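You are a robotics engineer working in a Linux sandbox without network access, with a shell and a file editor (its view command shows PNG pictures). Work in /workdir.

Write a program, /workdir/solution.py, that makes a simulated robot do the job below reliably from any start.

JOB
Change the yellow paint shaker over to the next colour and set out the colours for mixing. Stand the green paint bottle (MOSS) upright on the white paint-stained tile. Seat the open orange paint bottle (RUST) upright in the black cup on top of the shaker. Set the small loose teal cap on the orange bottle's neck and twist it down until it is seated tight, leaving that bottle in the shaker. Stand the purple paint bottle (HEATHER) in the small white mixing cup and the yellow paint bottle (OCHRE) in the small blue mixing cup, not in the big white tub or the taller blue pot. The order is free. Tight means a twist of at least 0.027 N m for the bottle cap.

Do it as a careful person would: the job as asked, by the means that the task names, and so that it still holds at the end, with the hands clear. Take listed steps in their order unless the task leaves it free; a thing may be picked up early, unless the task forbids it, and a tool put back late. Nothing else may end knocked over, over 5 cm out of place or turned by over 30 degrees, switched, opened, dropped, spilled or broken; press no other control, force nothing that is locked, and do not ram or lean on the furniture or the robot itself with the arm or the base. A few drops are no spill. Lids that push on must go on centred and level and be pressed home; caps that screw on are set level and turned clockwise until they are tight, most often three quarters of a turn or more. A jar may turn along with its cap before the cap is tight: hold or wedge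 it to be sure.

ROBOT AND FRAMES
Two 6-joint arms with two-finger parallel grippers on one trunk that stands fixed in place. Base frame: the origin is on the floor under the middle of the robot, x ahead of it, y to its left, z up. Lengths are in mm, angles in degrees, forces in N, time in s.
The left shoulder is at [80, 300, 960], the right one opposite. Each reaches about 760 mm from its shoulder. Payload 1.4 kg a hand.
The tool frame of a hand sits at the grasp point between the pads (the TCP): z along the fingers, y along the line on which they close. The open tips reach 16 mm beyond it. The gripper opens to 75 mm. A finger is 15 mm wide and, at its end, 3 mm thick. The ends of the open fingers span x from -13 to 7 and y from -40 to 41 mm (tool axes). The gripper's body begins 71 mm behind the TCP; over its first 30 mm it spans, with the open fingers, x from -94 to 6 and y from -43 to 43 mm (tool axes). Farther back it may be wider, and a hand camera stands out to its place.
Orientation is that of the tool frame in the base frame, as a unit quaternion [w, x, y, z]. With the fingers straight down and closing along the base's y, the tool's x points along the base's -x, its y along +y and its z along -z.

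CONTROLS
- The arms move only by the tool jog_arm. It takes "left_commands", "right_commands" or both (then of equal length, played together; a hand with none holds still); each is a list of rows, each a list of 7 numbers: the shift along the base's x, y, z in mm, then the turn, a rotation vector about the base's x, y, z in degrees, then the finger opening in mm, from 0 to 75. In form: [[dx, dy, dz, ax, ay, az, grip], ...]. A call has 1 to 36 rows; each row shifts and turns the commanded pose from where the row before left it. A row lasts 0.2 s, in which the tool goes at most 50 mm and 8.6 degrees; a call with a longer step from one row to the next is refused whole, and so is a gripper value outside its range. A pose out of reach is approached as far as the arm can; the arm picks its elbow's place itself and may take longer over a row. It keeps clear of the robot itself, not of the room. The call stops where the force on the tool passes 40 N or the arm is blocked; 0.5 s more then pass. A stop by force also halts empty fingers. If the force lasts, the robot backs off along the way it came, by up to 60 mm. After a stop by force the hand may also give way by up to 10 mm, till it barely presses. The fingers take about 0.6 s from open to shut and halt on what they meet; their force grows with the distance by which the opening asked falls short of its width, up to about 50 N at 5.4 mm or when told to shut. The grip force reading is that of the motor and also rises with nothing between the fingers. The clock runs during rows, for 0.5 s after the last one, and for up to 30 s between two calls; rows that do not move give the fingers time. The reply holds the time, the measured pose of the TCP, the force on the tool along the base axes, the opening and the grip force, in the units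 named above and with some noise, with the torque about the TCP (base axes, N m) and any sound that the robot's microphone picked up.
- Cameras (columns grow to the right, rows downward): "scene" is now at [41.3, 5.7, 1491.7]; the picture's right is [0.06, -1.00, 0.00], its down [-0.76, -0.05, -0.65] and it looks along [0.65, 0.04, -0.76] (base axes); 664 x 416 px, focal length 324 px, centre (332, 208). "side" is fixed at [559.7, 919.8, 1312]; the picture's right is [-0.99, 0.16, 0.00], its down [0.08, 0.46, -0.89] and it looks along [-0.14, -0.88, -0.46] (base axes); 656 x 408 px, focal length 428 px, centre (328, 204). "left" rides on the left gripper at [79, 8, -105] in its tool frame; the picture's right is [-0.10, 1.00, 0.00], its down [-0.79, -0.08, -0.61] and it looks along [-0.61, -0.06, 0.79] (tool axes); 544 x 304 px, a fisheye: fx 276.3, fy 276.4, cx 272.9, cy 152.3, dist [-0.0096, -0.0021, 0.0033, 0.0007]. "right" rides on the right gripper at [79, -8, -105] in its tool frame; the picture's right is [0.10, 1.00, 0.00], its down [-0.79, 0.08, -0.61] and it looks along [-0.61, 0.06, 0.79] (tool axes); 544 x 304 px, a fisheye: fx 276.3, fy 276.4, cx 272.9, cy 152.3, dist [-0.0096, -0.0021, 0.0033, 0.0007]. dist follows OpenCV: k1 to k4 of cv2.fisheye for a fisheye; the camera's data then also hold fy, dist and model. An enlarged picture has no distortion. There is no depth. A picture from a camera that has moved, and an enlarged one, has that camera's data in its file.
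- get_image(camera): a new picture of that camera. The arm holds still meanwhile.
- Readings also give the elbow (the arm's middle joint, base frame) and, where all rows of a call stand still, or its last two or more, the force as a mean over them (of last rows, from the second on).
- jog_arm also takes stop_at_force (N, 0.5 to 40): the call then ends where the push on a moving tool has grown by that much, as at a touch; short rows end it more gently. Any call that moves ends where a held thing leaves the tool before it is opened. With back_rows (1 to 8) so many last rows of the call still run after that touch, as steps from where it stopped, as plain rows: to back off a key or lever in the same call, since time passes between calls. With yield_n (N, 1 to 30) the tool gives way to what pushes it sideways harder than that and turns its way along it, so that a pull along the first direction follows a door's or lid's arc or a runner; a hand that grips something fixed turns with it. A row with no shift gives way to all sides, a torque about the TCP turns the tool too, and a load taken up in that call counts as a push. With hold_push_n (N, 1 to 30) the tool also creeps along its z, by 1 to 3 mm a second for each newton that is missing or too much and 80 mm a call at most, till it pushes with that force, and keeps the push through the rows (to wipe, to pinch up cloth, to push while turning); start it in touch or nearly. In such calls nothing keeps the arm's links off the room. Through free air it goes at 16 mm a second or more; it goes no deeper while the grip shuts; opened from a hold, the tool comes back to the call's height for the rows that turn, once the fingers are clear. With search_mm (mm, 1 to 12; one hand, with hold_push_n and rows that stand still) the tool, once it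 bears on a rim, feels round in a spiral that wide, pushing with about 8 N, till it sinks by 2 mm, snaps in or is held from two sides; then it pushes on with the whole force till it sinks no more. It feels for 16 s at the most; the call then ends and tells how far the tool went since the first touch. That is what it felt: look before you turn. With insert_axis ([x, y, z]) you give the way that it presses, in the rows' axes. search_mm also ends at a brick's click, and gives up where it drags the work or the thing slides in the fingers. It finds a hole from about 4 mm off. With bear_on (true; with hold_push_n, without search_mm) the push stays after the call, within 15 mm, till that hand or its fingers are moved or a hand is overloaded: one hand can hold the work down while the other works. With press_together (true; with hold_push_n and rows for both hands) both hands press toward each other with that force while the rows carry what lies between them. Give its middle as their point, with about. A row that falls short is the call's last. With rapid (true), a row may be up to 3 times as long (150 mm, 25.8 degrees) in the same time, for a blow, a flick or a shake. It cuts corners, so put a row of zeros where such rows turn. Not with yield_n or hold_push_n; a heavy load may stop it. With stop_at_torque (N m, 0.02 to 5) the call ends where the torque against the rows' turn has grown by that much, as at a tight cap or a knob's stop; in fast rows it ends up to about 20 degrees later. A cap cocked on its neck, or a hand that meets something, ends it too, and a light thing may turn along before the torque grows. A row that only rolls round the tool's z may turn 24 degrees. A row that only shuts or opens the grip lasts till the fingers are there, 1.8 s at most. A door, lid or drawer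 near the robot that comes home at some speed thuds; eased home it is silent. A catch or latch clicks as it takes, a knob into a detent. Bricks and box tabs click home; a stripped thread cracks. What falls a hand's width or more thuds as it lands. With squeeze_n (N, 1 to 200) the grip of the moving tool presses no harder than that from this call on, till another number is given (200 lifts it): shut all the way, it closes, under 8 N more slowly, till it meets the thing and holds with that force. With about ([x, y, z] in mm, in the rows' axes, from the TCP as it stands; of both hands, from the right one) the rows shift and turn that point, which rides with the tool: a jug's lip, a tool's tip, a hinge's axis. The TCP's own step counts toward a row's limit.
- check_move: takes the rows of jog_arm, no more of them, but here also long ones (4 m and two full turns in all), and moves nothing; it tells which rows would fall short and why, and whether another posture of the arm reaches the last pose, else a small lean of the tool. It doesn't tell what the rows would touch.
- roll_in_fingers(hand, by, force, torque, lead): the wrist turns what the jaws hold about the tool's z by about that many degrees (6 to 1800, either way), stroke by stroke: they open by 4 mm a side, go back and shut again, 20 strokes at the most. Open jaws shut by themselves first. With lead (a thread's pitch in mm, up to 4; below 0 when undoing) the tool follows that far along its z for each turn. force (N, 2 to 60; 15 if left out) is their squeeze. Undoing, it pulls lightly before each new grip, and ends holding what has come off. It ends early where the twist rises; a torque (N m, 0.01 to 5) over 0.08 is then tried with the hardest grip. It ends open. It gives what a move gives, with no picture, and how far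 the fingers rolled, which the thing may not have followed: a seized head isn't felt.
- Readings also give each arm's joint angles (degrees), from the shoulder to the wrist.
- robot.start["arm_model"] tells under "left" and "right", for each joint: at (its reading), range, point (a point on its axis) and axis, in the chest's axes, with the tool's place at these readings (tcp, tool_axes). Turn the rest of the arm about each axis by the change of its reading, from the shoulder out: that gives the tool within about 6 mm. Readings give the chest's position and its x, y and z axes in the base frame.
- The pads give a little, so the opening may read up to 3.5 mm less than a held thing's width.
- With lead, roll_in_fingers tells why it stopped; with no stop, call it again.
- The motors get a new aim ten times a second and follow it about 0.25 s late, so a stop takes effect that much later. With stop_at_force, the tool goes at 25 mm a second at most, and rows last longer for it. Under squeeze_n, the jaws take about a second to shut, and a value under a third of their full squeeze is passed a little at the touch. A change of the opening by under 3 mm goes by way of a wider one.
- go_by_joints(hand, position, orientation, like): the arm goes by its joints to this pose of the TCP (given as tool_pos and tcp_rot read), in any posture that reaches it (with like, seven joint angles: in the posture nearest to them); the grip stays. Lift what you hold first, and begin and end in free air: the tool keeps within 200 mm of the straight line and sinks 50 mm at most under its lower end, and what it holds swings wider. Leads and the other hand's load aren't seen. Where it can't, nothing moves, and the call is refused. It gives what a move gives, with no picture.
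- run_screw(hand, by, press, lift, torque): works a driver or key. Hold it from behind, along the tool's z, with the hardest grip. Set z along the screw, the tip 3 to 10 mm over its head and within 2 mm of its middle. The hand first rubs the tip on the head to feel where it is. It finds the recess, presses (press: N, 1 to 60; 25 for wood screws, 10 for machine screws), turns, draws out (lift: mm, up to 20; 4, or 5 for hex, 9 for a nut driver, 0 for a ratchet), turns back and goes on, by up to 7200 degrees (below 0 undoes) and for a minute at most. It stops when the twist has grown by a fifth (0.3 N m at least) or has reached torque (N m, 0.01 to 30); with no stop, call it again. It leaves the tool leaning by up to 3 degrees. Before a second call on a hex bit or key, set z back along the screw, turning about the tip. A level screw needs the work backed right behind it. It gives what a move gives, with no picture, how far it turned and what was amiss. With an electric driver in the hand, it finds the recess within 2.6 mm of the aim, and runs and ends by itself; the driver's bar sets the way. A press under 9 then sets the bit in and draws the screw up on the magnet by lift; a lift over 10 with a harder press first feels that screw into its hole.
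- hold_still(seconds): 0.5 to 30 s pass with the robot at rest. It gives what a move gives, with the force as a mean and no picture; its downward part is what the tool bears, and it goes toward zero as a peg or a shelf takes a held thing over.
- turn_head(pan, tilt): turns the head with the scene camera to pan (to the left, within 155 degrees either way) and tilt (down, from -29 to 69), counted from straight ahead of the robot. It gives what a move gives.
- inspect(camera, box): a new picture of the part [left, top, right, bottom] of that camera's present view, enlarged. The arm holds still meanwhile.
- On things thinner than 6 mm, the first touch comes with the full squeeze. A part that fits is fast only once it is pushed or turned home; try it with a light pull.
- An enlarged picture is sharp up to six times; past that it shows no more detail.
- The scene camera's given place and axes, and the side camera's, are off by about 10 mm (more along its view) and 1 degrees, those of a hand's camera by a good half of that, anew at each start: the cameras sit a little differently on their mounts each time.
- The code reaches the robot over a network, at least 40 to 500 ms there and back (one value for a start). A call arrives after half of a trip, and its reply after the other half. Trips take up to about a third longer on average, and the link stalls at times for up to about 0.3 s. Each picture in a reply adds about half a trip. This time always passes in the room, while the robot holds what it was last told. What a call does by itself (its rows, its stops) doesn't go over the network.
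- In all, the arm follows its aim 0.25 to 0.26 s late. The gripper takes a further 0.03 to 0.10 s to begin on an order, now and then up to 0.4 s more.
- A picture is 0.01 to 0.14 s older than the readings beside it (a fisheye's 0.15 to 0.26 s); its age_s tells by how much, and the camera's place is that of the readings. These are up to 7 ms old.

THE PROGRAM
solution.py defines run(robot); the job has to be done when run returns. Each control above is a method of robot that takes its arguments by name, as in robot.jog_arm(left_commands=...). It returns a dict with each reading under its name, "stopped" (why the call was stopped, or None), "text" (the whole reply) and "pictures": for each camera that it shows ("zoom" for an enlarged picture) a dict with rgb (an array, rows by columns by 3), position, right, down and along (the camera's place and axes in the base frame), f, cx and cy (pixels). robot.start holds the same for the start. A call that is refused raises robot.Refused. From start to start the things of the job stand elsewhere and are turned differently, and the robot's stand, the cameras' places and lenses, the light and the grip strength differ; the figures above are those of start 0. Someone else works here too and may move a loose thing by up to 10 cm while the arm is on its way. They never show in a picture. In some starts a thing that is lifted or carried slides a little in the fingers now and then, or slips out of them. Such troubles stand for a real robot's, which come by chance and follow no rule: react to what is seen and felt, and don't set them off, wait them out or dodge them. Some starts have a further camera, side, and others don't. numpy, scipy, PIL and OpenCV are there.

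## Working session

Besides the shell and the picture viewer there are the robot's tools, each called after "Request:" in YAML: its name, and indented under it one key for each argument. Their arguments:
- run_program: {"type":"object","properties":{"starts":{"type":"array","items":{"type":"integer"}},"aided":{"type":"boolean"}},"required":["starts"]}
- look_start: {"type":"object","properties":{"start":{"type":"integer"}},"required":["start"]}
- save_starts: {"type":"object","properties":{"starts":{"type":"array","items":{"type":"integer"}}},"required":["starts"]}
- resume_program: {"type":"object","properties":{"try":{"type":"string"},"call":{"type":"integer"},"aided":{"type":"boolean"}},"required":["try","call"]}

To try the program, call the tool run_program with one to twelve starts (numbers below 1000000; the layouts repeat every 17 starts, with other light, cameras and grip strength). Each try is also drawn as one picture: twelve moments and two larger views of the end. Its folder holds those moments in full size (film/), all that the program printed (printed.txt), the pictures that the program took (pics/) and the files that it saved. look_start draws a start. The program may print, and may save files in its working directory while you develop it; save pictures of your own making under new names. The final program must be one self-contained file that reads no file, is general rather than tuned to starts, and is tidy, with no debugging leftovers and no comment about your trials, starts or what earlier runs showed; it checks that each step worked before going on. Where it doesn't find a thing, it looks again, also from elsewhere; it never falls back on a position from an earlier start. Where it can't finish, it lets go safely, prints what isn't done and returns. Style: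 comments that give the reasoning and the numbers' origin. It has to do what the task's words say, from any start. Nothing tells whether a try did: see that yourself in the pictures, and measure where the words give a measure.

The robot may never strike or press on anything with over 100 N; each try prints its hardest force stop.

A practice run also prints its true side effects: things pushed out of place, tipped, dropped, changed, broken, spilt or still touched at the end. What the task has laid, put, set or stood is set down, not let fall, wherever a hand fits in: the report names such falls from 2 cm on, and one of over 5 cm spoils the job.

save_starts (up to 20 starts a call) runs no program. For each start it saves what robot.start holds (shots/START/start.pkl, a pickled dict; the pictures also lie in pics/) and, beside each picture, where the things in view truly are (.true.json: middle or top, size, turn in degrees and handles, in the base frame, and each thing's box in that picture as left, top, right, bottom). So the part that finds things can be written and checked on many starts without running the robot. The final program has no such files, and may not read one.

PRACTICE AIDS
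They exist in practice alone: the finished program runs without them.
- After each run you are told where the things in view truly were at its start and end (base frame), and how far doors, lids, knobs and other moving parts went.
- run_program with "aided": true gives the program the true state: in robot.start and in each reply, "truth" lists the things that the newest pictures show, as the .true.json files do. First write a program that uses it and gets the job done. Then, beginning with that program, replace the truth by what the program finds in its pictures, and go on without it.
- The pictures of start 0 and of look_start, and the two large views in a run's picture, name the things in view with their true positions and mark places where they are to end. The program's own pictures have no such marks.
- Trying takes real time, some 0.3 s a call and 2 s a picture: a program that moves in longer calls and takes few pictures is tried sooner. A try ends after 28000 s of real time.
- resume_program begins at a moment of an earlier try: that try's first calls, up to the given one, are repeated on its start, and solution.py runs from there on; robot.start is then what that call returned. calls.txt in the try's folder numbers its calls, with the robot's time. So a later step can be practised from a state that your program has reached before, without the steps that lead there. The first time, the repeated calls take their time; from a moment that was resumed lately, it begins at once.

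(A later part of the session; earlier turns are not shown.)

```bash
cd /workdir && cat src/h_job.py | grep -v '^ *trace(.*)$'
```

```text
# ---------------------------------------------------------------- moving things

class Mover:
    """Takes a thing from wherever it stands or lies and sets it down on its holder."""

    SQUEEZE = 15  # some fifty times a bottle's weight, and gentle on the open one

    def __init__(self, scene):
        self.scene, self.rig = scene, scene.rig

    def move(self, thing, holder):
        """Bring the thing to its holder, or if no single grip can, to a halt on the way."""
        if any(other is not thing for other in self.scene.riders(holder)):
            raise Setback(f"something else is on the {holder.name}")
        if plan := self.plan(thing, thing.pose, holder.entry, watched=True):
            self.pick_up(thing, *plan)
            self.put_on(plan[0], holder)
            return
        for halt in self.halts(thing, holder):
            if plan := self.plan(thing, thing.pose, halt):
                self.pick_up(thing, *plan)
                self.carry_over(plan[0], halt)
                self.set_down(plan[0], halt)
                return
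        raise Setback(f"no hand can take the {thing.name} from where it is to the {holder.name}")

    def halts(self, thing, holder):
        """Poses that bring a fallen thing nearer to its holder when one grip will not do: stood
        up where the wrist turns freely, or failing that, laid so that it can be stood up."""
        stands = (make_pose(spot) for spot in self.free_spots(thing)[:12])
        stands = list(islice((stand for stand in stands if self.plan(thing, stand, holder.entry, watched=True)), 4))
        yield from stands
        for stand, heading in product(stands, (90, 270, 135, 225, 180)):
            halt = stand @ resting(thing.shape, heading, 90)
            if self.plan(thing, halt, stand):
                yield halt

    def plan(self, thing, source, target, watched=False):
        """The handiest arm, grip, grasp and hand pose at the source for a move, or None.

        A move onto a holder is `watched`: unlike the bare bench, a holder forgives no unseen slide.
        """
        least, best = np.inf, None
        for arm in self.rig.arms:
            planner = Planner(self.scene, arm, thing, *self.scene.riders(thing))
            for cost, grip, grasp in planner.grasps(thing):
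                if watched and arm.sees_end_on(grasp):
                    continue
                swung = turned_about(source, transform(source, grip.height * UP), grip.skew * UP)
                for pose, room in ((target, min(grip.room, JAW_ROOM)), (swung, grip.room)):
                    more, hand = planner.best_stand(pose, grasp, grip.width + room, least - cost)
                    if hand is None:
                        break
                    cost += more
                else:
                    least, best = cost, (arm, grip, grasp, hand)
        return best

    def free_spots(self, thing):
        """Bare places well inside the bench, first those where a wrist turns most freely."""
        planner = Planner(self.scene, self.rig.left, thing)
        spots = grid(np.arange(300, 600, 45), np.arange(-500, 600, 45), [BENCH])
        spots = spots[self.scene.well_inside(spots) & (planner.tree.query(spots)[0] > 55)]
        here = next((arm.pose for arm in self.rig.arms if arm.load is thing), thing.pose)[:3, 3]
        return sorted(spots, key=lambda spot: 2 * spot[0] + np.linalg.norm(spot - here))

    def pick_up(self, thing, arm, grip, grasp, hand):
        Planner(self.scene, arm).travel(arm.angles_for(backed(hand, BACK_OFF)))
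        arm.set_jaws(grip.width + grip.room)
        # Someone may have moved it meanwhile, so it is looked at from afar and again from close by.
        for back in (25, 0):
            was = thing.pose
            self.scene.must_see(thing, arm, with_head=back > 0)
            hand = stood_like(was, thing.pose) @ np.linalg.inv(was) @ hand
            arm.glide(backed(hand, back or 1.5), 15 if back else 6)
        arm.settle(hand, (1.0, 1.2))
        arm.set_jaws(0, self.SQUEEZE)
        miss = seen_from(arm.pose, hand[:3, 3])
        if abs(arm.gap + 1 - grip.width) > 3:  # the pads give by about 1 mm
            raise Setback(f"the jaws did not close on the {thing.name} as they should")
        for taken in (*self.scene.riders(thing), thing):
            taken.pose = None
        arm.load, arm.grasp = thing, shifted(grasp, miss * [1, 0, 1])  # the jaws centre it
        if self.check_load(arm) > 4:  # then it is held by a pad's very edge
            self.let_go(arm, hand @ grasp)
            raise Setback(f"the {thing.name} rolled away as the jaws closed")
        thing.set_down = False

    def check_load(self, arm):
        """See whether the load has slid or swung in the fingers. Returns by how far its foot has."""
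        if arm.gap > 5 and arm.sees_end_on(arm.grasp):
            return 0.0
        shape = arm.load.shape
        view = self.rig.hand_close_up(arm, transform(arm.load_pose, shape.middle), shape.size + 18)
        hand, was = arm.pose, arm.load_pose
        evidence, pose = find_in_hand(shape, was, hand, view, self.scene.screens(arm.load))
        if arm.gap < 5 or evidence < Shape.PLAUSIBLE:  # the fingers hide and shade it, so that has to do
            raise Setback(f"the {arm.load.name} is no longer properly in the hand")
        arm.grasp = np.linalg.inv(hand) @ pose
        return np.linalg.norm(pose[:3, 3] - was[:3, 3])

    def carry_over(self, arm, seat):
        """Lift the load straight out of whatever is round it, and bring it over a seat."""
        planner, shape = Planner(self.scene, arm), arm.load.shape
        _, hand = planner.best_stand(seat, arm.grasp, arm.gap + JAW_SLIT)
        if hand is None:
            raise Setback(f"the {arm.load.name} cannot be set there as it is held")
        if lift := planner.free_height(shape, arm.load_pose):
            arm.glide(shifted(arm.pose, lift * UP), 8)
        planner.carry(arm.angles_for(shifted(hand, planner.free_height(shape, seat) * UP)))

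    def put_on(self, arm, holder):
        """Set the load on its holder, following that if someone has moved it meanwhile."""
        for _ in range(3):
            self.carry_over(arm, holder.entry)
            if self.scene.sees(holder, arm):
                return self.set_down(arm, holder.seat, holder)
            self.look_past(arm, holder)
        raise Setback(f"the {holder.name} does not stay where it was")

    def look_past(self, arm, holder):
        """Find a holder that has been moved, drawing the loaded hand aside if it is in the way."""
        here = arm.angles + arm.slack
        for swing in (0, -20, 20):
            if swing:
                Planner(self.scene, arm).travel(here + [swing, -12, 0, 0, 0, 0])
            else:
                arm.follow([here + [0, -12, 0, 0, 0, 0]], 25)
            holder.pose = None
            self.scene.update(self.rig.survey())
            if holder.pose is not None:
                return
        raise Setback(f"the {holder.name} is gone")

    def set_down(self, arm, seat, holder=None):
        """Lower the load in stages and let it go just short of its seat: the shaker starts if its cup
        sinks by 2.5 mm. The cap stays above the thread, on which it would bear if a little off centre.
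        In a cup, the fingers go as deep as they fit, and the bottle slides the last bit between them."""
        thing, planner = arm.load, Planner(self.scene, arm)
        # The cap has a millimetre's play on the neck; a bottle has some four in the shaker or a cup.
        short, tolerance = (2.5, 0.7) if holder is self.scene.orange else (1, 1.3)

        def seated():
            return stood_like(arm.load_pose, seat) @ np.linalg.inv(arm.grasp)

        def last():
            return max(short, planner.lowest_fit(seated(), arm.gap + JAW_SLIT))

        def come_to(height, step, within):
            goal = shifted(seated(), height * UP)
            arm.glide(goal, step)
            arm.settle(goal, within)

        if self.check_load(arm) > 6:  # then the hand may have to stand otherwise
            self.carry_over(arm, seat if holder is None else holder.entry)
        come_to(planner.free_height(thing.shape, seat), 6, (2, 4))
        for _ in range(3):
            come_to(last() + 10, 6, (1.5 * tolerance, 3))
            if self.check_load(arm) < 2:
                break
        if holder is not None:
            self.scene.must_see(holder, arm, with_head=False)
        come_to(last() + 3, 3, (tolerance, 1.5))
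        come_to(last(), 3, (2 * tolerance, 1.5))
        thing.set_down = True
        self.let_go(arm, seat)

    def let_go(self, arm, pose=None):
        """Open the jaws and draw back. The load stays at `pose`; without one it has to be sought anew."""
        hand, opening = arm.pose, np.clip(arm.gap + JAW_ROOM, 30, 75)
        if pose is not None and Planner(self.scene, arm).lowest_fit(shifted(hand, -2 * UP), opening):
            # Opened wide inside a cup, the fingers would wedge in it and carry it off.
            hand, opening = shifted(hand, 6 * UP), arm.gap + JAW_SLIT
        arm.set_jaws(opening)
        if arm.load is not None:
            arm.load.pose, arm.load = pose, None
        arm.draw_back(hand, BACK_OFF)

    def make_safe(self):
        """After a setback: set down what is still held, and take the hands off the work."""
        self.rig.call("hold_still", seconds=1.0)  # jaws that have lost their load take so long to shut
        for arm in self.rig.arms:
            with suppress(Exception):
                if self.carries(arm):
                    self.put_aside(arm)
            with suppress(Setback):
                if not self.rig.at_rest(arm):
                    self.let_go(arm)

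    def carries(self, arm):
        """Whether the load hangs in the hand. Jaws that lose a bottle may shut on its cap as it stands below."""
        if arm.load is None or arm.gap < 5:
            return False
        with suppress(Setback):
            if self.check_load(arm) > 10:
                return (height_of(arm.load.shape, arm.load_pose) > 4
                        and not any(holder.would_bear(arm.load_pose) for holder in self.scene.placed()))
        return True

    def put_aside(self, arm):
        """Set the load on a bare place: upright if the hand can turn it so, else as it hangs."""
        planner, shape = Planner(self.scene, arm), arm.load.shape
        for tilt, spot in product((0, 90, tilt_of(arm.load_pose)), self.free_spots(arm.load)[:5]):
            for heading in range(0, 360, 45) if tilt else [0]:
                seat = shifted(resting(shape, heading, tilt), spot)
                if planner.best_stand(seat, arm.grasp, arm.gap + JAW_ROOM)[1] is not None:
                    self.carry_over(arm, seat)
                    goal = stood_like(arm.load_pose, seat) @ np.linalg.inv(arm.grasp)
                    arm.glide(shifted(goal, 2 * UP), 4)
                    return self.let_go(arm, seat)


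# ---------------------------------------------------------------- twisting the cap

class Capper:
    """Screws the cap down with the left hand while the right holds the bottle in the shaker.

    The shaker's cup is too shallow to keep the bottle from turning, and pressing on it starts
    the motor. The fingers are broad wedges, so two hands fit on the 7 cm bottle only with
    their tips, and from opposite sides.
    """

    # The right tips pass 2 mm over the cup's rim, with that hand's camera 13 mm over the bench.
    HOLD, HOLD_PITCH, HOLD_SQUEEZE = Grip(18, 4, 25), 75, 25
    TWIST, TWIST_PITCH, TWIST_SQUEEZE = Grip(61.3, 6.5, 17.3), 55, 25
    HOLD_OPENING = 37.0  # 6 mm to either side of the bottle
    TWIST_OPENING = 24.0  # between strokes; any wider, a tip would touch the other hand
    SECTOR = 45  # the left hand keeps within so many degrees of opposite the right
    # Three times the 0.027 N m asked for, as the stop counts from whatever twist the closing
    # jaws have left. The thread bears 0.3 N m.
    TORQUE = 0.08
    BACK_OFF = 55

    def __init__(self, scene):
        self.scene, self.rig = scene, scene.rig
        self.tight = False

    def hand(self, grip, pitch, yaw):
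        foot = make_pose(self.scene.orange.pose[:3, 3], turn([0, 0, yaw]))
        return foot @ np.linalg.inv(grasp_for(grip, pitch))

    def plan(self):
        """The right hand's yaw, and the yaws between which the left hand strokes."""
        scene, rig = self.scene, self.rig

        def costs(arm, grip, pitch, yaws):
            planner, found = Planner(scene, arm, scene.orange, scene.cap, scene.shaker), {}
            for yaw in yaws:
                hand = self.hand(grip, pitch, yaw)
                postures = arm.angles_for(np.array([backed(hand, back) for back in (0, 25, self.BACK_OFF)]))
                leeway = arm.leeway(postures).min()
                found[yaw] = planner.cost(postures, 40) + pinch(leeway, 18) if leeway > 6 else np.inf
            return found

        holds = costs(rig.right, self.HOLD, self.HOLD_PITCH, range(50, 125, 5))
        twists = costs(rig.left, self.TWIST, self.TWIST_PITCH, range(-180, 0, 5))
        options = []
        for yaw, cost in holds.items():
            sector = range(yaw - 180 + self.SECTOR, yaw - 181 - self.SECTOR, -5)
            for free, stroke in groupby(sector, lambda angle: twists[angle] < 1.5):
                stroke = list(stroke)
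                if free and len(stroke) > 3 and np.isfinite(cost):
                    options.append((cost + 15 / len(stroke), yaw, stroke[0], stroke[-1]))
        if not options:
            raise Setback("both hands cannot get at the bottle in the shaker")
        return min(options)[1:]

    def close_in(self, arm, hand, opening):
        """Bring open jaws round the bottle, sinking a little on the way so as to pass over the cup's rim."""
        Planner(self.scene, arm).travel(arm.angles_for(shifted(backed(hand(), self.BACK_OFF), 6 * UP)))
        arm.set_jaws(opening)
        for back in (22, 1.5):
            self.scene.must_see(self.scene.orange, arm, with_head=False)
            arm.glide(shifted(backed(hand(), back), 0.15 * back * UP), 6)
        arm.settle(hand(), (1.0, 1.2))

    def sweep(self, start, end, step, **options):
        """Swing the left hand round the bottle's axis. Returns the yaw at which it ends."""
        arm = self.rig.left
        yaws = np.linspace(start, end, 2 + int(abs(end - start) / step))[1:]
        arm.play([arm.angles_for(self.hand(self.TWIST, self.TWIST_PITCH, yaw)) for yaw in yaws], **options)
        return np.degrees(np.arctan2(arm.pose[1, 2], arm.pose[0, 2]))

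    def strokes(self, start, end, most, **options):
        """Turn the cap by up to `most` degrees, from and back to `start` with open jaws.

        Returns how far it turned, and whether its twist stopped one stroke and then the next
        at once: the joints' friction alone stops a single stroke now and then.
        """
        left, right = self.rig.arms
        turned, stopped, fast = 0.0, False, False
        while not fast and turned < most:
            left.settle(self.hand(self.TWIST, self.TWIST_PITCH, start), (1.0, 1.2), 6)
            left.set_jaws(0, self.TWIST_SQUEEZE)
            if abs(left.gap + 1 - self.TWIST.width) > 2.5 or abs(right.gap + 1 - self.HOLD.width) > 2.5:
                raise Setback("a hand has lost its hold on the cap or the bottle")
            yaw = self.sweep(start, end, 2.5, **options)
            turned += abs(yaw - start)
            stopped, fast = left.twist_stop, stopped and left.twist_stop and abs(yaw - start) < 20
            left.set_jaws(self.TWIST_OPENING)
            self.sweep(yaw, start, 5)
        return turned, fast

    def cap_gap(self):
        """How far the cap stands above its seat, seen side-on by the left hand."""
        scene, bottle = self.scene, self.scene.orange
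        view = self.rig.hand_close_up(self.rig.left, transform(bottle.pose, 42 * UP), 42)
        _, body = fit_shape(bottle.shape, bottle.pose, view, [2, 2, 2, 2, 2, 0], scene.screens(bottle))
        seat = body @ make_pose(CAP_SEAT * UP)
        _, cap = fit_shape(CAP, shifted(seat, UP), view, [0.1, 0.1, 3, 0, 0, 0], [(bottle.shape, body)])
        return seen_from(seat, cap[:3, 3])[2]

    def tighten(self):
        """Hold the bottle and twist till the cap is seated tight; undo a cap that jams on the way."""
        left, right = self.rig.arms
        yaw, start, end = self.plan()
        twisting = partial(self.hand, self.TWIST, self.TWIST_PITCH, start)
        self.close_in(right, partial(self.hand, self.HOLD, self.HOLD_PITCH, yaw), self.HOLD_OPENING)
        right.set_jaws(0, self.HOLD_SQUEEZE)
        self.close_in(left, twisting, self.TWIST_OPENING + 2)
        # The thread is one turn long; the rest is for a cap that spins a while before it catches.
        turned, fast = self.strokes(start, end, 720, stop_at_torque=self.TORQUE)
        left.glide(backed(twisting(), 30), 8)
        # A cocked cap resists too, but stands nearly a pitch too high and has hardly turned.
        self.tight = fast and self.cap_gap() < THREAD_PITCH * (0.8 if turned > 270 else 0.45)
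        if fast and not self.tight:
            left.glide(twisting(), 6)
            self.sweep(start, end, 5)
            self.strokes(end, start, turned + 90)
        left.draw_back(left.pose, self.BACK_OFF)
        right.set_jaws(self.HOLD_OPENING)
        right.draw_back(right.pose, self.BACK_OFF)
        if not self.tight:
            raise Setback("the cap " + ("jammed before its seat" if fast else "turns without getting tight"))
        print(f"The cap turned by {turned:.0f} degrees and then held against {self.TORQUE} N m.")


# ---------------------------------------------------------------- the job

Step = namedtuple("Step", "words things is_ready is_done do")


class Job:
    """Looks at the bench, does one step that is still open, and looks again, till none is left."""

    TRIES = 8  # for each step: a fallen thing may take three moves, and may slip once more
    UPRIGHT = 6  # degrees; a bottle that leans on a cup's wall tilts by more

    def __init__(self, robot):
        self.rig = Rig(robot)
        scene = self.scene = Scene(self.rig)
        self.mover, self.capper = Mover(scene), Capper(scene)
        self.survey = None
        seat = self.placing("seat the orange bottle in the shaker", scene.orange, scene.shaker,
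                            lambda: not scene.shaker.bears(scene.green))
        self.steps = [
            self.placing("stand the green bottle on the tile", scene.green, scene.tile), seat,
            Step("set the cap on the orange bottle", (scene.cap, scene.orange), seat.is_done,
                 self.capped, partial(self.mover.move, scene.cap, scene.orange)),
            Step("twist the cap tight", (), lambda: seat.is_done() and self.capped(),
                 lambda: self.capper.tight and self.capped(), self.capper.tighten),
            self.placing("stand the purple bottle in the white cup", scene.purple, scene.white_cup),
            self.placing("stand the yellow bottle in the blue cup", scene.yellow, scene.blue_cup)]

    def placing(self, words, thing, holder, is_ready=lambda: True):
        return Step(words, (thing, holder), is_ready,
                    lambda: holder.bears(thing) and tilt_of(thing.pose) < self.UPRIGHT and thing.set_down,
                    partial(self.mover.move, thing, holder))

    def capped(self):
        return self.scene.orange.bears(self.scene.cap)

    def park(self):
        """Take both arms clear of the work and out of the head's view."""
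        for arm in self.rig.arms:
            if not self.rig.at_rest(arm):
                try:
                    Planner(self.scene, arm).travel(self.rig.rest_angles(arm))
                except Setback:
                    self.rig.swing_aside(arm)

    def look(self, survey):
        self.scene.update(survey)
        self.scene.map_clutter(survey)
        self.survey = survey

    def find(self, things):
        """Look from elsewhere for those of the things that the head has not found."""
        views = self.rig.further_views()
        while missing := [thing for thing in things if thing.pose is None]:
            view = next(views, None)
            if view is None:
                raise Setback(f"the {missing[0].name} is nowhere to be seen")
            for thing in missing:
                self.scene.seek(thing, view)
        views.close()
        self.scene.map_clutter(self.survey)

    def work(self):
        for arm in self.rig.arms:
            self.rig.swing_aside(arm)
        self.look(self.rig.calibrate())
        tries = dict.fromkeys(self.steps, 0)
        while waiting := [step for step in self.steps
                          if not step.is_done() and step.is_ready() and tries[step] < self.TRIES]:
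            # After two setbacks the other steps get their turn: they may clear the way.
            step = min(waiting, key=lambda step: tries[step] // 2)
            tries[step] += 1
            try:
                self.find(step.things)
                step.do()
            except Exception as setback:  # even a fit that breaks down must not leave a load in the air
                print(f"Setback while trying to {step.words}: {setback}.")
                self.mover.make_safe()
            self.park()
            self.look(self.rig.survey())
            # A cap that is seen off its bottle has to be twisted on anew.
            self.capper.tight &= self.scene.cap.pose is None or self.scene.orange.pose is None or self.capped()


def run(robot):
    job = Job(robot)
    try:
        job.work()
    except Exception as setback:
        print(f"Cannot go on: {setback}.")
        job.mover.make_safe()
    left_over = [step.words for step in job.steps if not step.is_done()]
    print(f"Not done: {'; '.join(left_over)}." if left_over else "The job is done.")
```

Request:
run_program:
  starts: [20000,20001,20002,20003,20004,20005,20006,20007]

```text
start 20000: the program ran to its end; ended at 471 s after 276 calls; force stops 0; side effects: none; picture: runs/027_start20000/film.png
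truly, at the start (base frame, mm): paint bottle middle [520.0, 150.0, 900.0], turned -90.0 degrees; palette tile middle [438.0, 414.0, 803.0], turned -79.0 degrees; paint bottle middle [449.0, 292.0, 834.0], turned -121.0 degrees; paint shaker cup top [520.0, 150.0, 866.0], turned -90.0 degrees; paint bottle middle [480.0, -400.0, 834.0], turned -90.0 degrees; mixing cup middle [566.0, -353.0, 821.0], turned -3.0 degrees; paint bottle middle [480.0, -260.0, 834.0], turned -90.0 degrees; mixing cup middle [516.0, -194.0, 821.0], turned -83.0 degrees; bottle cap middle [480.0, -260.0, 863.0], turned -90.0 degrees; bottle cap middle [460.0, 250.0, 811.0], turned -90.0 degrees; bottle cap middle [520.0, 150.0, 929.0], turned -90.0 degrees; bottle cap middle [480.0, -400.0, 863.0], turned -90.0 degrees; shaker cup middle [520.0, 150.0, 865.0], slid to -0.0 (shut 0.0, open 4.0); paint shaker middle [520.0, 150.0, 828.0], turned -90.0 degrees
truly, at the end (base frame, mm): paint bottle middle [437.0, 412.0, 841.0], turned -53.0 degrees; palette tile middle [438.0, 414.0, 803.0], turned -79.0 degrees; paint bottle middle [519.0, 151.0, 900.0], turned -140.0 degrees; paint shaker cup top [520.0, 150.0, 866.0], turned -90.0 degrees; paint bottle middle [564.0, -351.0, 838.0], turned -90.0 degrees; mixing cup middle [566.0, -353.0, 821.0], turned -4.0 degrees; paint bottle middle [515.0, -195.0, 838.0], turned -89.0 degrees; mixing cup middle [516.0, -194.0, 821.0], turned -83.0 degrees; bottle cap middle [437.0, 412.0, 870.0], turned -53.0 degrees
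truly, parts that move: shaker cup slides from 0 (shut) to 4 (open) mm: -0 at the start, -0 to 0.1 on the way, -0 at the end; second bench drawer unit drawer slides from 0 (shut) to 475 (open) mm: 0 at the start, 0 to 0 on the way, 0 at the end
The cap turned by 362 degrees and then held against 0.08 N m.
The job is done.

start 20001: the program ran to its end; ended at 63 s after 31 calls; force stops 0; side effects: none; picture: runs/027_start20001/film.png
truly, at the start (base frame, mm): paint bottle middle [520.0, 200.0, 900.0], turned -90.0 degrees; palette tile middle [477.0, 501.0, 803.0], turned -24.0 degrees; paint bottle middle [545.0, 284.0, 834.0], turned 160.0 degrees; paint shaker cup top [520.0, 200.0, 866.0], turned -90.0 degrees; paint bottle middle [480.0, -350.0, 834.0], turned -90.0 degrees; mixing cup middle [471.0, -272.0, 821.0], turned -163.0 degrees; paint bottle middle [480.0, -210.0, 834.0], turned -90.0 degrees; mixing cup middle [586.0, -45.0, 821.0], turned 17.0 degrees; bottle cap middle [480.0, -210.0, 863.0], turned -90.0 degrees; bottle cap middle [460.0, 300.0, 811.0], turned -90.0 degrees; bottle cap middle [480.0, -350.0, 863.0], turned -90.0 degrees; bottle cap middle [520.0, 200.0, 929.0], turned -90.0 degrees; shaker cup middle [520.0, 200.0, 865.0], slid to -0.0 (shut 0.0, open 4.0); paint shaker middle [520.0, 200.0, 828.0], turned -90.0 degrees
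truly, at the end (base frame, mm): paint bottle middle [520.0, 200.0, 900.0], turned -90.0 degrees; palette tile middle [477.0, 501.0, 803.0], turned -24.0 degrees; paint bottle middle [545.0, 284.0, 834.0], turned 160.0 degrees; paint shaker cup top [520.0, 200.0, 866.0], turned -90.0 degrees; paint bottle middle [480.0, -350.0, 834.0], turned -90.0 degrees; mixing cup middle [471.0, -272.0, 821.0], turned -163.0 degrees; paint bottle middle [480.0, -210.0, 834.0], turned -90.0 degrees; mixing cup middle [586.0, -45.0, 821.0], turned 17.0 degrees; bottle cap middle [480.0, -350.0, 863.0], turned -90.0 degrees
truly, parts that move: shaker cup slides from 0 (shut) to 4 (open) mm: -0 at the start, -0 to -0 on the way, -0 at the end; top bench drawer unit drawer slides from 0 (shut) to 475 (open) mm: 0 at the start, 0 to 0 on the way, 0 at the end
Cannot go on: the left hand's camera does not recognise the bench.
Not done: stand the green bottle on the tile; seat the orange bottle in the shaker; set the cap on the orange bottle; twist the cap tight; stand the purple bottle in the white cup; stand the yellow bottle in the blue cup.

start 20002: the program ran to its end; ended at 600 s after 302 calls; force stops 0; side effects: none; picture: runs/027_start20002/film.png
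truly, at the start (base frame, mm): paint bottle middle [520.0, 150.0, 900.0], turned -90.0 degrees; palette tile middle [492.0, 457.0, 803.0], turned 174.0 degrees; paint bottle middle [552.0, 249.0, 834.0], turned 155.0 degrees; paint shaker cup top [520.0, 150.0, 866.0], turned -90.0 degrees; paint bottle middle [480.0, -400.0, 834.0], turned -90.0 degrees; mixing cup middle [572.0, -365.0, 821.0], turned -1.0 degrees; paint bottle middle [480.0, -260.0, 834.0], turned -90.0 degrees; mixing cup middle [628.0, -267.0, 821.0], turned -59.0 degrees; bottle cap middle [480.0, -260.0, 863.0], turned -90.0 degrees; bottle cap middle [480.0, -400.0, 863.0], turned -90.0 degrees; bottle cap middle [460.0, 250.0, 811.0], turned -90.0 degrees; bottle cap middle [520.0, 150.0, 929.0], turned -90.0 degrees; shaker cup middle [520.0, 150.0, 865.0], slid to -0.0 (shut 0.0, open 4.0); paint shaker middle [520.0, 150.0, 828.0], turned -90.0 degrees
truly, at the end (base frame, mm): paint bottle middle [489.0, 457.0, 841.0], turned -46.0 degrees; palette tile middle [492.0, 457.0, 803.0], turned 174.0 degrees; paint bottle middle [518.0, 152.0, 900.0], turned 135.0 degrees; paint shaker cup top [520.0, 150.0, 866.0], turned -90.0 degrees; paint bottle middle [569.0, -365.0, 838.0], turned -90.0 degrees; mixing cup middle [572.0, -365.0, 821.0], turned -1.0 degrees; paint bottle middle [627.0, -267.0, 838.0], turned -90.0 degrees; mixing cup middle [628.0, -267.0, 821.0], turned -59.0 degrees; bottle cap middle [489.0, 457.0, 870.0], turned -46.0 degrees
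truly, parts that move: shaker cup slides from 0 (shut) to 4 (open) mm: -0 at the start, -0 to 0.7 on the way, -0 at the end; second bench drawer unit drawer slides from 0 (shut) to 475 (open) mm: 0 at the start, 0 to 0 on the way, 0 at the end
The cap turned by 364 degrees and then held against 0.08 N m.
The job is done.

start 20003: the program ran to its end; ended at 51 s after 31 calls; force stops 0; side effects: none; picture: runs/027_start20003/film.png
truly, at the start (base frame, mm): paint bottle middle [520.0, 200.0, 900.0], turned -90.0 degrees; palette tile middle [483.0, 455.0, 803.0], turned -32.0 degrees; paint bottle middle [514.0, 319.0, 834.0], turned -161.0 degrees; paint shaker cup top [520.0, 200.0, 866.0], turned -90.0 degrees; paint bottle middle [480.0, -350.0, 834.0], turned -90.0 degrees; mixing cup middle [491.0, -278.0, 821.0], turned 112.0 degrees; paint bottle middle [480.0, -210.0, 834.0], turned -90.0 degrees; mixing cup middle [689.0, -130.0, 821.0], turned -59.0 degrees; bottle cap middle [480.0, -350.0, 863.0], turned -90.0 degrees; bottle cap middle [480.0, -210.0, 863.0], turned -90.0 degrees; bottle cap middle [460.0, 300.0, 811.0], turned -90.0 degrees; bottle cap middle [520.0, 200.0, 929.0], turned -90.0 degrees; shaker cup middle [520.0, 200.0, 865.0], slid to -0.0 (shut 0.0, open 4.0); paint shaker middle [520.0, 200.0, 828.0], turned -90.0 degrees
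truly, at the end (base frame, mm): paint bottle middle [520.0, 200.0, 900.0], turned -90.0 degrees; palette tile middle [483.0, 455.0, 803.0], turned -32.0 degrees; paint bottle middle [514.0, 319.0, 834.0], turned -161.0 degrees; paint shaker cup top [520.0, 200.0, 866.0], turned -90.0 degrees; paint bottle middle [480.0, -350.0, 834.0], turned -90.0 degrees; mixing cup middle [491.0, -278.0, 821.0], turned 112.0 degrees; paint bottle middle [480.0, -210.0, 834.0], turned -90.0 degrees; mixing cup middle [689.0, -130.0, 821.0], turned -59.0 degrees
truly, parts that move: shaker cup slides from 0 (shut) to 4 (open) mm: -0 at the start, -0 to -0 on the way, -0 at the end
Cannot go on: the left hand's camera does not recognise the bench.
Not done: stand the green bottle on the tile; seat the orange bottle in the shaker; set the cap on the orange bottle; twist the cap tight; stand the purple bottle in the white cup; stand the yellow bottle in the blue cup.

start 20004: the program ran to its end; ended at 701 s after 441 calls; force stops 0; side effects: none; picture: runs/027_start20004/film.png
truly, at the start (base frame, mm): paint bottle middle [520.0, 200.0, 900.0], turned -90.0 degrees; palette tile middle [501.0, 427.0, 803.0], turned 67.0 degrees; paint bottle middle [511.0, 282.0, 834.0], turned 50.0 degrees; paint shaker cup top [520.0, 200.0, 866.0], turned -90.0 degrees; paint bottle middle [480.0, -350.0, 834.0], turned -90.0 degrees; mixing cup middle [673.0, -385.0, 821.0], turned -107.0 degrees; paint bottle middle [480.0, -210.0, 834.0], turned -90.0 degrees; mixing cup middle [663.0, -184.0, 821.0], turned 48.0 degrees; bottle cap middle [520.0, 200.0, 929.0], turned -90.0 degrees; bottle cap middle [460.0, 300.0, 811.0], turned -90.0 degrees; shaker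 cup middle [520.0, 200.0, 865.0], slid to -0.0 (shut 0.0, open 4.0); bottle cap middle [480.0, -210.0, 863.0], turned -90.0 degrees; paint shaker middle [520.0, 200.0, 828.0], turned -90.0 degrees; bottle cap middle [480.0, -350.0, 863.0], turned -90.0 degrees
truly, at the end (base frame, mm): paint bottle middle [501.0, 424.0, 841.0], turned -59.0 degrees; palette tile middle [501.0, 427.0, 803.0], turned 67.0 degrees; paint bottle middle [519.0, 202.0, 900.0], turned 100.0 degrees; paint shaker cup top [520.0, 200.0, 866.0], turned -90.0 degrees; paint bottle middle [672.0, -385.0, 838.0], turned -90.0 degrees; mixing cup middle [673.0, -385.0, 821.0], turned -107.0 degrees; paint bottle middle [693.0, -179.0, 838.0], turned -117.0 degrees; mixing cup middle [696.0, -178.0, 821.0], turned 48.0 degrees; bottle cap middle [501.0, 424.0, 870.0], turned -59.0 degrees
truly, parts that move: shaker cup slides from 0 (shut) to 4 (open) mm: -0 at the start, -0 to 0.1 on the way, -0 at the end; top bench drawer unit drawer slides from 0 (shut) to 475 (open) mm: 0 at the start, 0 to 0 on the way, 0 at the end; second bench drawer unit drawer slides from 0 (shut) to 475 (open) mm: 0 at the start, 0 to 0 on the way, 0 at the end
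Setback while trying to stand the green bottle on the tile: the left arm stopped in row 6 (left hand): the held thing left the tool; the commanded pose is now the measured one.
Setback while trying to stand the green bottle on the tile: the green bottle rolled away as the jaws closed.
The cap turned by 365 degrees and then held against 0.08 N m.
Setback while trying to stand the yellow bottle in the blue cup: the yellow bottle cannot be set there as it is held.
The job is done.

start 20005: the program ran to its end; ended at 524 s after 287 calls; force stops 0; side effects: none; picture: runs/027_start20005/film.png
truly, at the start (base frame, mm): paint bottle middle [520.0, 150.0, 900.0], turned -90.0 degrees; palette tile middle [460.0, 437.0, 803.0], turned 108.0 degrees; paint bottle middle [528.0, 284.0, 834.0], turned -140.0 degrees; paint shaker cup top [520.0, 150.0, 866.0], turned -90.0 degrees; paint bottle middle [480.0, -400.0, 834.0], turned -90.0 degrees; mixing cup middle [630.0, -341.0, 821.0], turned -100.0 degrees; paint bottle middle [480.0, -260.0, 834.0], turned -90.0 degrees; mixing cup middle [557.0, -265.0, 821.0], turned 148.0 degrees; bottle cap middle [460.0, 250.0, 811.0], turned -90.0 degrees; bottle cap middle [520.0, 150.0, 929.0], turned -90.0 degrees; shaker cup middle [520.0, 150.0, 865.0], slid to -0.0 (shut 0.0, open 4.0); bottle cap middle [480.0, -260.0, 863.0], turned -90.0 degrees; paint shaker middle [520.0, 150.0, 828.0], turned -90.0 degrees; bottle cap middle [480.0, -400.0, 863.0], turned -90.0 degrees
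truly, at the end (base frame, mm): paint bottle middle [460.0, 438.0, 841.0], turned -54.0 degrees; palette tile middle [460.0, 437.0, 803.0], turned 108.0 degrees; paint bottle middle [518.0, 153.0, 900.0], turned -160.0 degrees; paint shaker cup top [520.0, 150.0, 866.0], turned -90.0 degrees; paint bottle middle [626.0, -341.0, 838.0], turned -89.0 degrees; mixing cup middle [630.0, -341.0, 821.0], turned -100.0 degrees; paint bottle middle [554.0, -266.0, 838.0], turned -90.0 degrees; mixing cup middle [557.0, -265.0, 821.0], turned 148.0 degrees; bottle cap middle [460.0, 438.0, 870.0], turned -54.0 degrees
truly, parts that move: shaker cup slides from 0 (shut) to 4 (open) mm: -0 at the start, -0 to 0.2 on the way, -0 at the end; second bench drawer unit drawer slides from 0 (shut) to 475 (open) mm: 0 at the start, 0 to 0 on the way, 0 at the end
The cap turned by 358 degrees and then held against 0.08 N m.
The job is done.

start 20006: the program ran to its end; ended at 478 s after 324 calls; force stops 0; side effects: none; picture: runs/027_start20006/film.png
truly, at the start (base frame, mm): paint bottle middle [520.0, 150.0, 900.0], turned -90.0 degrees; palette tile middle [517.0, 366.0, 803.0], turned 120.0 degrees; paint bottle middle [569.0, 254.0, 834.0], turned 133.0 degrees; paint shaker cup top [520.0, 150.0, 866.0], turned -90.0 degrees; paint bottle middle [480.0, -400.0, 834.0], turned -90.0 degrees; mixing cup middle [591.0, -466.0, 821.0], turned -94.0 degrees; paint bottle middle [480.0, -260.0, 834.0], turned -90.0 degrees; mixing cup middle [564.0, -138.0, 821.0], turned 95.0 degrees; bottle cap middle [460.0, 250.0, 811.0], turned -90.0 degrees; bottle cap middle [520.0, 150.0, 929.0], turned -90.0 degrees; shaker cup middle [520.0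, 150.0, 865.0], slid to -0.0 (shut 0.0, open 4.0); bottle cap middle [480.0, -260.0, 863.0], turned -90.0 degrees; paint shaker middle [520.0, 150.0, 828.0], turned -90.0 degrees; bottle cap middle [480.0, -400.0, 863.0], turned -90.0 degrees
truly, at the end (base frame, mm): paint bottle middle [517.0, 366.0, 841.0], turned -59.0 degrees; palette tile middle [517.0, 366.0, 803.0], turned 120.0 degrees; paint bottle middle [517.0, 150.0, 900.0], turned 123.0 degrees; paint shaker cup top [520.0, 150.0, 866.0], turned -90.0 degrees; paint bottle middle [589.0, -465.0, 838.0], turned -90.0 degrees; mixing cup middle [590.0, -466.0, 821.0], turned -94.0 degrees; paint bottle middle [560.0, -140.0, 838.0], turned -81.0 degrees; mixing cup middle [563.0, -138.0, 821.0], turned 95.0 degrees
truly, parts that move: shaker cup slides from 0 (shut) to 4 (open) mm: -0 at the start, -0 to 0.1 on the way, -0 at the end; second bench drawer unit drawer slides from 0 (shut) to 475 (open) mm: 0 at the start, 0 to 0 on the way, 0 at the end
The cap turned by 364 degrees and then held against 0.08 N m.
The job is done.

start 20007: the program ran to its end; ended at 566 s after 288 calls; force stops 0; side effects: none; picture: runs/027_start20007/film.png
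truly, at the start (base frame, mm): paint bottle middle [470.0, 200.0, 900.0], turned -90.0 degrees; palette tile middle [351.0, 414.0, 803.0], turned -67.0 degrees; paint bottle middle [527.0, 376.0, 834.0], turned -165.0 degrees; paint shaker cup top [470.0, 200.0, 866.0], turned -90.0 degrees; paint bottle middle [430.0, -350.0, 834.0], turned -90.0 degrees; mixing cup middle [641.0, -333.0, 821.0], turned -58.0 degrees; paint bottle middle [430.0, -210.0, 834.0], turned -90.0 degrees; mixing cup middle [451.0, -84.0, 821.0], turned -11.0 degrees; bottle cap middle [430.0, -350.0, 863.0], turned -90.0 degrees; bottle cap middle [430.0, -210.0, 863.0], turned -90.0 degrees; bottle cap middle [410.0, 300.0, 811.0], turned -90.0 degrees; bottle cap middle [470.0, 200.0, 929.0], turned -90.0 degrees; shaker cup middle [470.0, 200.0, 865.0], slid to -0.0 (shut 0.0, open 4.0); paint shaker middle [470.0, 200.0, 828.0], turned -90.0 degrees; craft stick middle [810.0, -300.0, 801.0], turned -2.0 degrees; craft stick middle [814.0, -323.0, 801.0], turned 2.0 degrees
truly, at the end (base frame, mm): paint bottle middle [351.0, 414.0, 841.0], turned -46.0 degrees; palette tile middle [351.0, 414.0, 803.0], turned -67.0 degrees; paint bottle middle [471.0, 201.0, 900.0], turned 176.0 degrees; paint shaker cup top [470.0, 200.0, 866.0], turned -90.0 degrees; paint bottle middle [640.0, -332.0, 838.0], turned -90.0 degrees; mixing cup middle [639.0, -333.0, 821.0], turned -58.0 degrees; paint bottle middle [452.0, -85.0, 838.0], turned -81.0 degrees; mixing cup middle [451.0, -84.0, 821.0], turned -11.0 degrees; bottle cap middle [351.0, 414.0, 870.0], turned -46.0 degrees
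truly, parts that move: shaker cup slides from 0 (shut) to 4 (open) mm: -0 at the start, -0 to 0.1 on the way, -0 at the end; second bench drawer unit drawer slides from 0 (shut) to 475 (open) mm: 0 at the start, 0 to 0 on the way, 0 at the end
The cap turned by 361 degrees and then held against 0.08 N m.
The job is done.
```

```bash
cd /workdir && cat src/e_rig.py; cat runs/027_start20001/calls.txt | cut -c1-160; ls runs/027_start20001/pics | head -60
```

```text
# ---------------------------------------------------------------- the robot as a whole

class Rig:
    """Both arms and the cameras, calibrated against the bench."""

    FINGERTIP = np.array([5.5, 39.5, 16.0])  # the open tip's corner nearest the hand camera
    # 74 degrees of a hand camera: both tips with the bench beyond them, or with the bench below the camera.
    WIDE_BOX, NEAR_BOX = [102, 52, 442, 252], [102, 0, 442, 200]
    WOOD_RGB = np.array([180.0, 140.0, 100.0])  # the bench in neutral light

    def __init__(self, robot):
        self.robot = robot
        self.arms = [Arm(self, "left"), Arm(self, "right")]
        self.left, self.right = self.arms
        self.head_error = np.zeros(6)
        self.gains = {}
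        self.map = self.bench_area = self.whole_scene = None

    def call(self, control, **arguments):
        try:
            reply = getattr(self.robot, control)(**arguments)
        except self.robot.Refused as refusal:
            raise Setback(f"the robot refused {control}: {refusal}") from None
        for arm in self.arms:
            if arm.side + "_tool_pos" in reply:
                arm.note(reply)
        return reply

    def enlarge(self, camera, box):
        reply = self.robot.inspect(camera=camera, box=[float(edge) for edge in box])
        view = View(reply["pictures"]["zoom"], camera)
        view.gain = self.gains.get(camera, view.gain)
        view.screens = [part for arm in self.arms for part in arm.parts()]
        return view

    def head_view(self, box):
        view = self.enlarge("scene", box)
        view.pose = view.told @ nudge(self.head_error)
        return view

    def turn_head(self, pan, tilt):
        self.call("turn_head", pan=pan, tilt=tilt)
        self.call("hold_still", seconds=0.5)  # a picture is a little older than the pose told with it
        rows, columns = self.robot.start["pictures"]["scene"]["rgb"].shape[:2]
        self.whole_scene = self.head_view([0, 0, columns, rows])

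    def survey(self, span=(-560, 640)):
        """The part of the bench that the arms reach, stitched from fourfold enlargements of 0.7 mm a pixel."""
        whole = self.whole_scene
        size = np.array(whole.rgb.shape[1::-1])
        corners = whole.project([[x, y, BENCH] for x in (270, 950) for y in span])
        low, high = np.clip(corners.min(0), 0, size).round(), np.clip(corners.max(0), 0, size).round()
        tile = size // 4
        counts = np.ceil((high - low) / (tile - 2)).astype(int)
        return stitch([self.head_view([u, v, u + tile[0], v + tile[1]])
                       for v in np.linspace(low[1], high[1] - tile[1], counts[1]).round()
                       for u in np.linspace(low[0], high[0] - tile[0], counts[0]).round()])

    def head_close_up(self, point, radius):
        whole = self.whole_scene
        size = np.array(whole.rgb.shape[1::-1])
        # More than sixfold shows no more detail.
        half = size / 2 * max(1 / 6, 2 * radius * whole.f / np.linalg.norm(point - whole.eye) / size[1])
        middle = np.clip(whole.project(point), half, size - half)
        return self.head_view([*(middle - half), *(middle + half)])

    def hand_picture(self, arm, box):
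        view = self.enlarge(arm.side, box)
        # The camera's pose is told more finely than the joint angles.
        arm.pass_through(arm.read_angles(view.told @ np.linalg.inv(arm.mount)))
        view.pose = arm.camera_pose(arm.error)
        return view

    def hand_view(self, arm):
        """A wide picture from a hand; where it shows enough grain it also trims the arm's pose."""
        view = self.hand_picture(arm, self.NEAR_BOX)
        tool, camera = arm.pose[:3, 3], view.pose
        if self.map.register(view, tool, (1.5, 0.08), (8, 3)):
            trace("reg", arm.side, transform(view.pose, seen_from(camera, tool)) - tool)
            arm.learn(transform(view.pose, seen_from(camera, tool)), tool, 0.3 ** 2 * np.eye(3))
            view.pose = arm.camera_pose(arm.error)
        return view

    def hand_close_up(self, arm, point, radius):
        lens = self.robot.start["pictures"][arm.side]
        local = seen_from(arm.camera_pose(arm.error), point)
        # A fisheye's radius grows with the angle; its small distortion doesn't matter for aiming.
        off_axis = np.arctan2(np.hypot(*local[:2]), local[2])
        middle = [lens["cx"], lens["cy"]] + lens["f"] * off_axis * unit(local[:2])
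        half = min(140, lens["f"] * radius / np.linalg.norm(local))
        middle = np.clip(middle, half, np.array(lens["rgb"].shape[1::-1]) - half)
        view = self.hand_picture(arm, [*(middle - half), *(middle + half)])
        # Things of known size and place come out 1.2 % too large in these pictures.
        view.pose = shifted(view.pose, 0.012 * (point - view.eye))
        return view

    # -- calibration

    def rest_angles(self, arm):
        """Swung out to the side, beside the bench and out of the head's view."""
        return arm.read_angles(make_pose([120, 560 * arm.outward, BENCH + 215], hand_axes(70 * arm.outward, 10)))

    def at_rest(self, arm):
        return np.abs(arm.angles - self.rest_angles(arm)).max() < 4

    def swing_aside(self, arm):
        """From wherever it is, lift a hand over all the paint things and take it to its rest."""
        pose = arm.read_pose(arm.angles)
        rise = max(0, BENCH + 200 - pose[2, 3])
        # The wrist can point straight down only low or near, so the hand draws back as it rises.
        back = unit((arm.shoulder - pose[:3, 3]) * [1, 1, 0])
        high = arm.read_angles(shifted(pose, rise * (UP + 0.6 * back)))
        arm.follow([np.clip(high, *arm.limits.T), self.rest_angles(arm)])

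    def lookouts(self, arm):
        """Lead a hand over its half of the bench, halting for pictures, and back to its rest."""
        # Distance, swing inward, height, then the hand's own yaw and pitch: varied, so
        # that each joint's error shows by itself, and 50 mm above the loaded shaker.
        for far, swing, high, yaw, pitch in ((370, -10, 190, 0, 5), (420, -5, 200, 50, 30),
                                             (560, 5, 215, 0, 50), (440, 15, 195, -50, 30),
                                             (400, 25, 250, 0, 25), (430, 30, 190, 55, 25),
                                             (550, 42, 200, -10, 42), (450, 38, 190, -40, 25)):
            heading = -swing * arm.outward
            place = arm.shoulder * [1, 1, 0] + turn([0, 0, heading]) @ [far, 0, BENCH + high]
            arm.follow([arm.read_angles(make_pose(place, hand_axes(heading - yaw * arm.outward, pitch)))], 40)
            yield
        arm.follow([self.rest_angles(arm)], 40)

    def further_views(self):
        """Views from elsewhere: of the bench's far left end, and from the hands of what the head cannot see."""
        self.turn_head(40, 45)
        view = self.survey((500, 1000))
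        self.turn_head(0, 50)
        yield view
        for arm in self.arms:
            yield from [self.hand_view(arm) for _ in self.lookouts(arm)]

    def calibrate(self):
        """Find the true poses of the head camera and the arms. Returns a survey of the bench."""
        self.turn_head(0, 50)
        survey = self.survey()
        self.map = GrainMap(survey)
        shots, tips = [], {}
        for arm in self.arms:
            views = []
            for _ in self.lookouts(arm):
                view = self.hand_picture(arm, self.WIDE_BOX)
                views.append(view)
                # Until the head's tilt is known the map is a little warped, so no pose fits it closely.
                matches = self.map.register(view, view.eye, (20, 5), (50, 8, 3), 10)
                if matches:
                    shots.append((arm, arm.angles + arm.slack, view.pose, matches))
            tips[arm] = self.fingertips(arm, views)
            trace("calibration shots", arm.side, sum(shot[0] is arm for shot in shots))
            if sum(shot[0] is arm for shot in shots) < 4:
                raise Setback(f"the {arm.side} hand's camera does not recognise the bench")
            self.gains[arm.side] = self.white_balance(views)
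        self.gains["scene"] = self.white_balance([survey])
        self.fit_errors(shots, tips)
        for view in (survey, self.whole_scene):
            view.pose, view.gain = view.told @ nudge(self.head_error), self.gains["scene"]
        # Only the bench's own grain lines up from two viewpoints; that of the floor does not.
        rays = seen_from(self.map.camera, np.vstack([places for *_, (_, places, _) in shots]))
        self.bench_area = Delaunay(meet_level(survey.pose, rays, BENCH)[:, :2])
        self.map = GrainMap(survey)
        return survey

    def white_balance(self, views):
        """Gains that give the bench's wood the same colour in every camera and light."""
        points, samples = self.map.points[::8, ::8][self.map.wood[::8, ::8]], []
        for view in views:
            pixels = view.project(points)
            u, v = pixels[view.contains(pixels)].astype(int).T
            samples.append(view.rgb[v, u])
        samples = np.vstack(samples).astype(float)
        samples = samples[samples[:, 0] > 0.6 * np.percentile(samples[:, 0], 80)]  # not the fingers
        return self.WOOD_RGB / np.median(samples, axis=0)

    def fingertips(self, arm, views):
        """Rays to both open fingertips: the points of what is dark in all pictures."""
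        brightest = np.sort([view.rgb[..., 0] for view in views], axis=0)[-2]
        brightest = cv2.resize(brightest, None, fx=4, fy=4, interpolation=cv2.INTER_CUBIC)
        view, rays = views[0], []
        for side in (-1, 1):
            tip = transform(np.linalg.inv(arm.mount), self.FINGERTIP * [1, side, 1])
            corner = (4 * (view.centre + view.f * tip[:2] / tip[2] - 70)).astype(int)
            window = brightest[corner[1]:corner[1] + 600, corner[0]:corner[0] + 560]
            _, dark = cv2.threshold(window, 0, 1, cv2.THRESH_BINARY_INV | cv2.THRESH_OTSU)
            _, labels, stats, _ = cv2.connectedComponentsWithStats(dark)
            finger = np.argwhere(labels == 1 + stats[1:, cv2.CC_STAT_AREA].argmax())[:, ::-1]
            finger = (finger + corner + 0.5) / 4 - 0.5
            along = finger @ unit(arm.mount[2, :2])
            rays.append(view.rays(finger[along > along.max() - 1].mean(0))[:2])
        return np.array(rays)

    def fit_errors(self, shots, tips):
        """One least-squares fit of the head's and both arms' errors to all that was seen."""
        head, terms = self.map.camera, []
        for arm, q, camera, (rays, places, weights) in shots:
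            # The arm model is good to 0.3 mm and 0.05 degrees. That error is common to all
            # of a picture's matches, so it is whitened out rather than counted for each.
            misfit = grain_misfit(camera, rays, places, weights).ravel()
            common = np.array([grain_misfit(camera @ nudge(step), rays, places, weights).ravel() - misfit
                               for step in np.diag([0.3] * 3 + [0.05] * 3)]).T
            basis, sizes, _ = np.linalg.svd(common, full_matrices=False)
            terms.append((arm, q, rays, transform(np.linalg.inv(head), places), places[:, 2], weights,
                          basis, 1 - 1 / np.sqrt(1 + sizes ** 2)))

        def split(x):
            return dict(zip(self.arms, x[6:].reshape(2, -1)))

        def residuals(x):
            errors, parts = split(x), []
            mounts = {arm: arm.camera_mount(errors[arm]) for arm in self.arms}
            for arm, q, rays, head_rays, heights, weights, basis, shrink in terms:
                places = meet_level(head @ nudge(x), head_rays, heights)
                r = grain_misfit(arm.modelled_pose(q, errors[arm]) @ mounts[arm], rays, places, weights).ravel()
                parts.append(r - basis @ (shrink * (r @ basis)))
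            for arm in self.arms:
                local = transform(np.linalg.inv(mounts[arm]), self.FINGERTIP * [[1, -1, 1], [1, 1, 1]])
                parts.append((local[:, :2] / local[:, 2:] - tips[arm]).ravel() / 0.0015)  # about a pixel
            return np.concatenate(parts)

        # The head camera is specified as off by 10 mm, more along its view, and by a degree.
        x, doubt = solve(residuals, np.r_[10, 10, 20, 1, 1, 1, Arm.ERROR_SPREAD, Arm.ERROR_SPREAD], 5, 6.0)
        self.head_error = x[:6]
        for arm, own in split(np.arange(len(x))).items():
            arm.error, arm.doubt = x[own], doubt[np.ix_(own, own)]
            trace("calibrated", arm.side, arm.error)
        trace("head", x[:6], "rms", residuals(x).std(), "tips", residuals(x)[-8:])

1 3.8 s jog_arm
2 9.5 s jog_arm
3 11.2 s turn_head
4 12.7 s hold_still
5 13.3 s inspect
6 14.0 s inspect
7 14.7 s inspect
8 15.4 s inspect
9 16.0 s inspect
10 16.8 s inspect
11 17.4 s inspect
12 18.1 s inspect
13 18.8 s inspect
14 22.9 s jog_arm
15 23.4 s inspect
16 27.5 s jog_arm
17 27.9 s inspect
18 32.0 s jog_arm
19 32.4 s inspect
20 36.2 s jog_arm
21 36.7 s inspect
22 40.9 s jog_arm
23 41.3 s inspect
24 45.5 s jog_arm
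25 46.0 s inspect
26 50.3 s jog_arm
27 50.9 s inspect
28 54.3 s jog_arm
29 54.9 s inspect
30 60.8 s jog_arm
31 62.8 s hold_still
000_left.json
000_left.png
000_right.json
000_right.png
000_scene.json
000_scene.png
000_side.json
000_side.png
006_zoom.json
006_zoom.png
007_zoom.json
007_zoom.png
008_zoom.json
008_zoom.png
010_zoom.json
010_zoom.png
011_zoom.json
011_zoom.png
012_zoom.json
012_zoom.png
013_zoom.json
013_zoom.png
014_zoom.json
014_zoom.png
015_zoom.json
015_zoom.png
018_zoom.json
018_zoom.png
020_zoom.json
020_zoom.png
023_zoom.json
023_zoom.png
026_zoom.json
026_zoom.png
028_zoom.json
028_zoom.png
031_zoom.json
031_zoom.png
034_zoom.json
034_zoom.png
036_zoom.json
036_zoom.png
```

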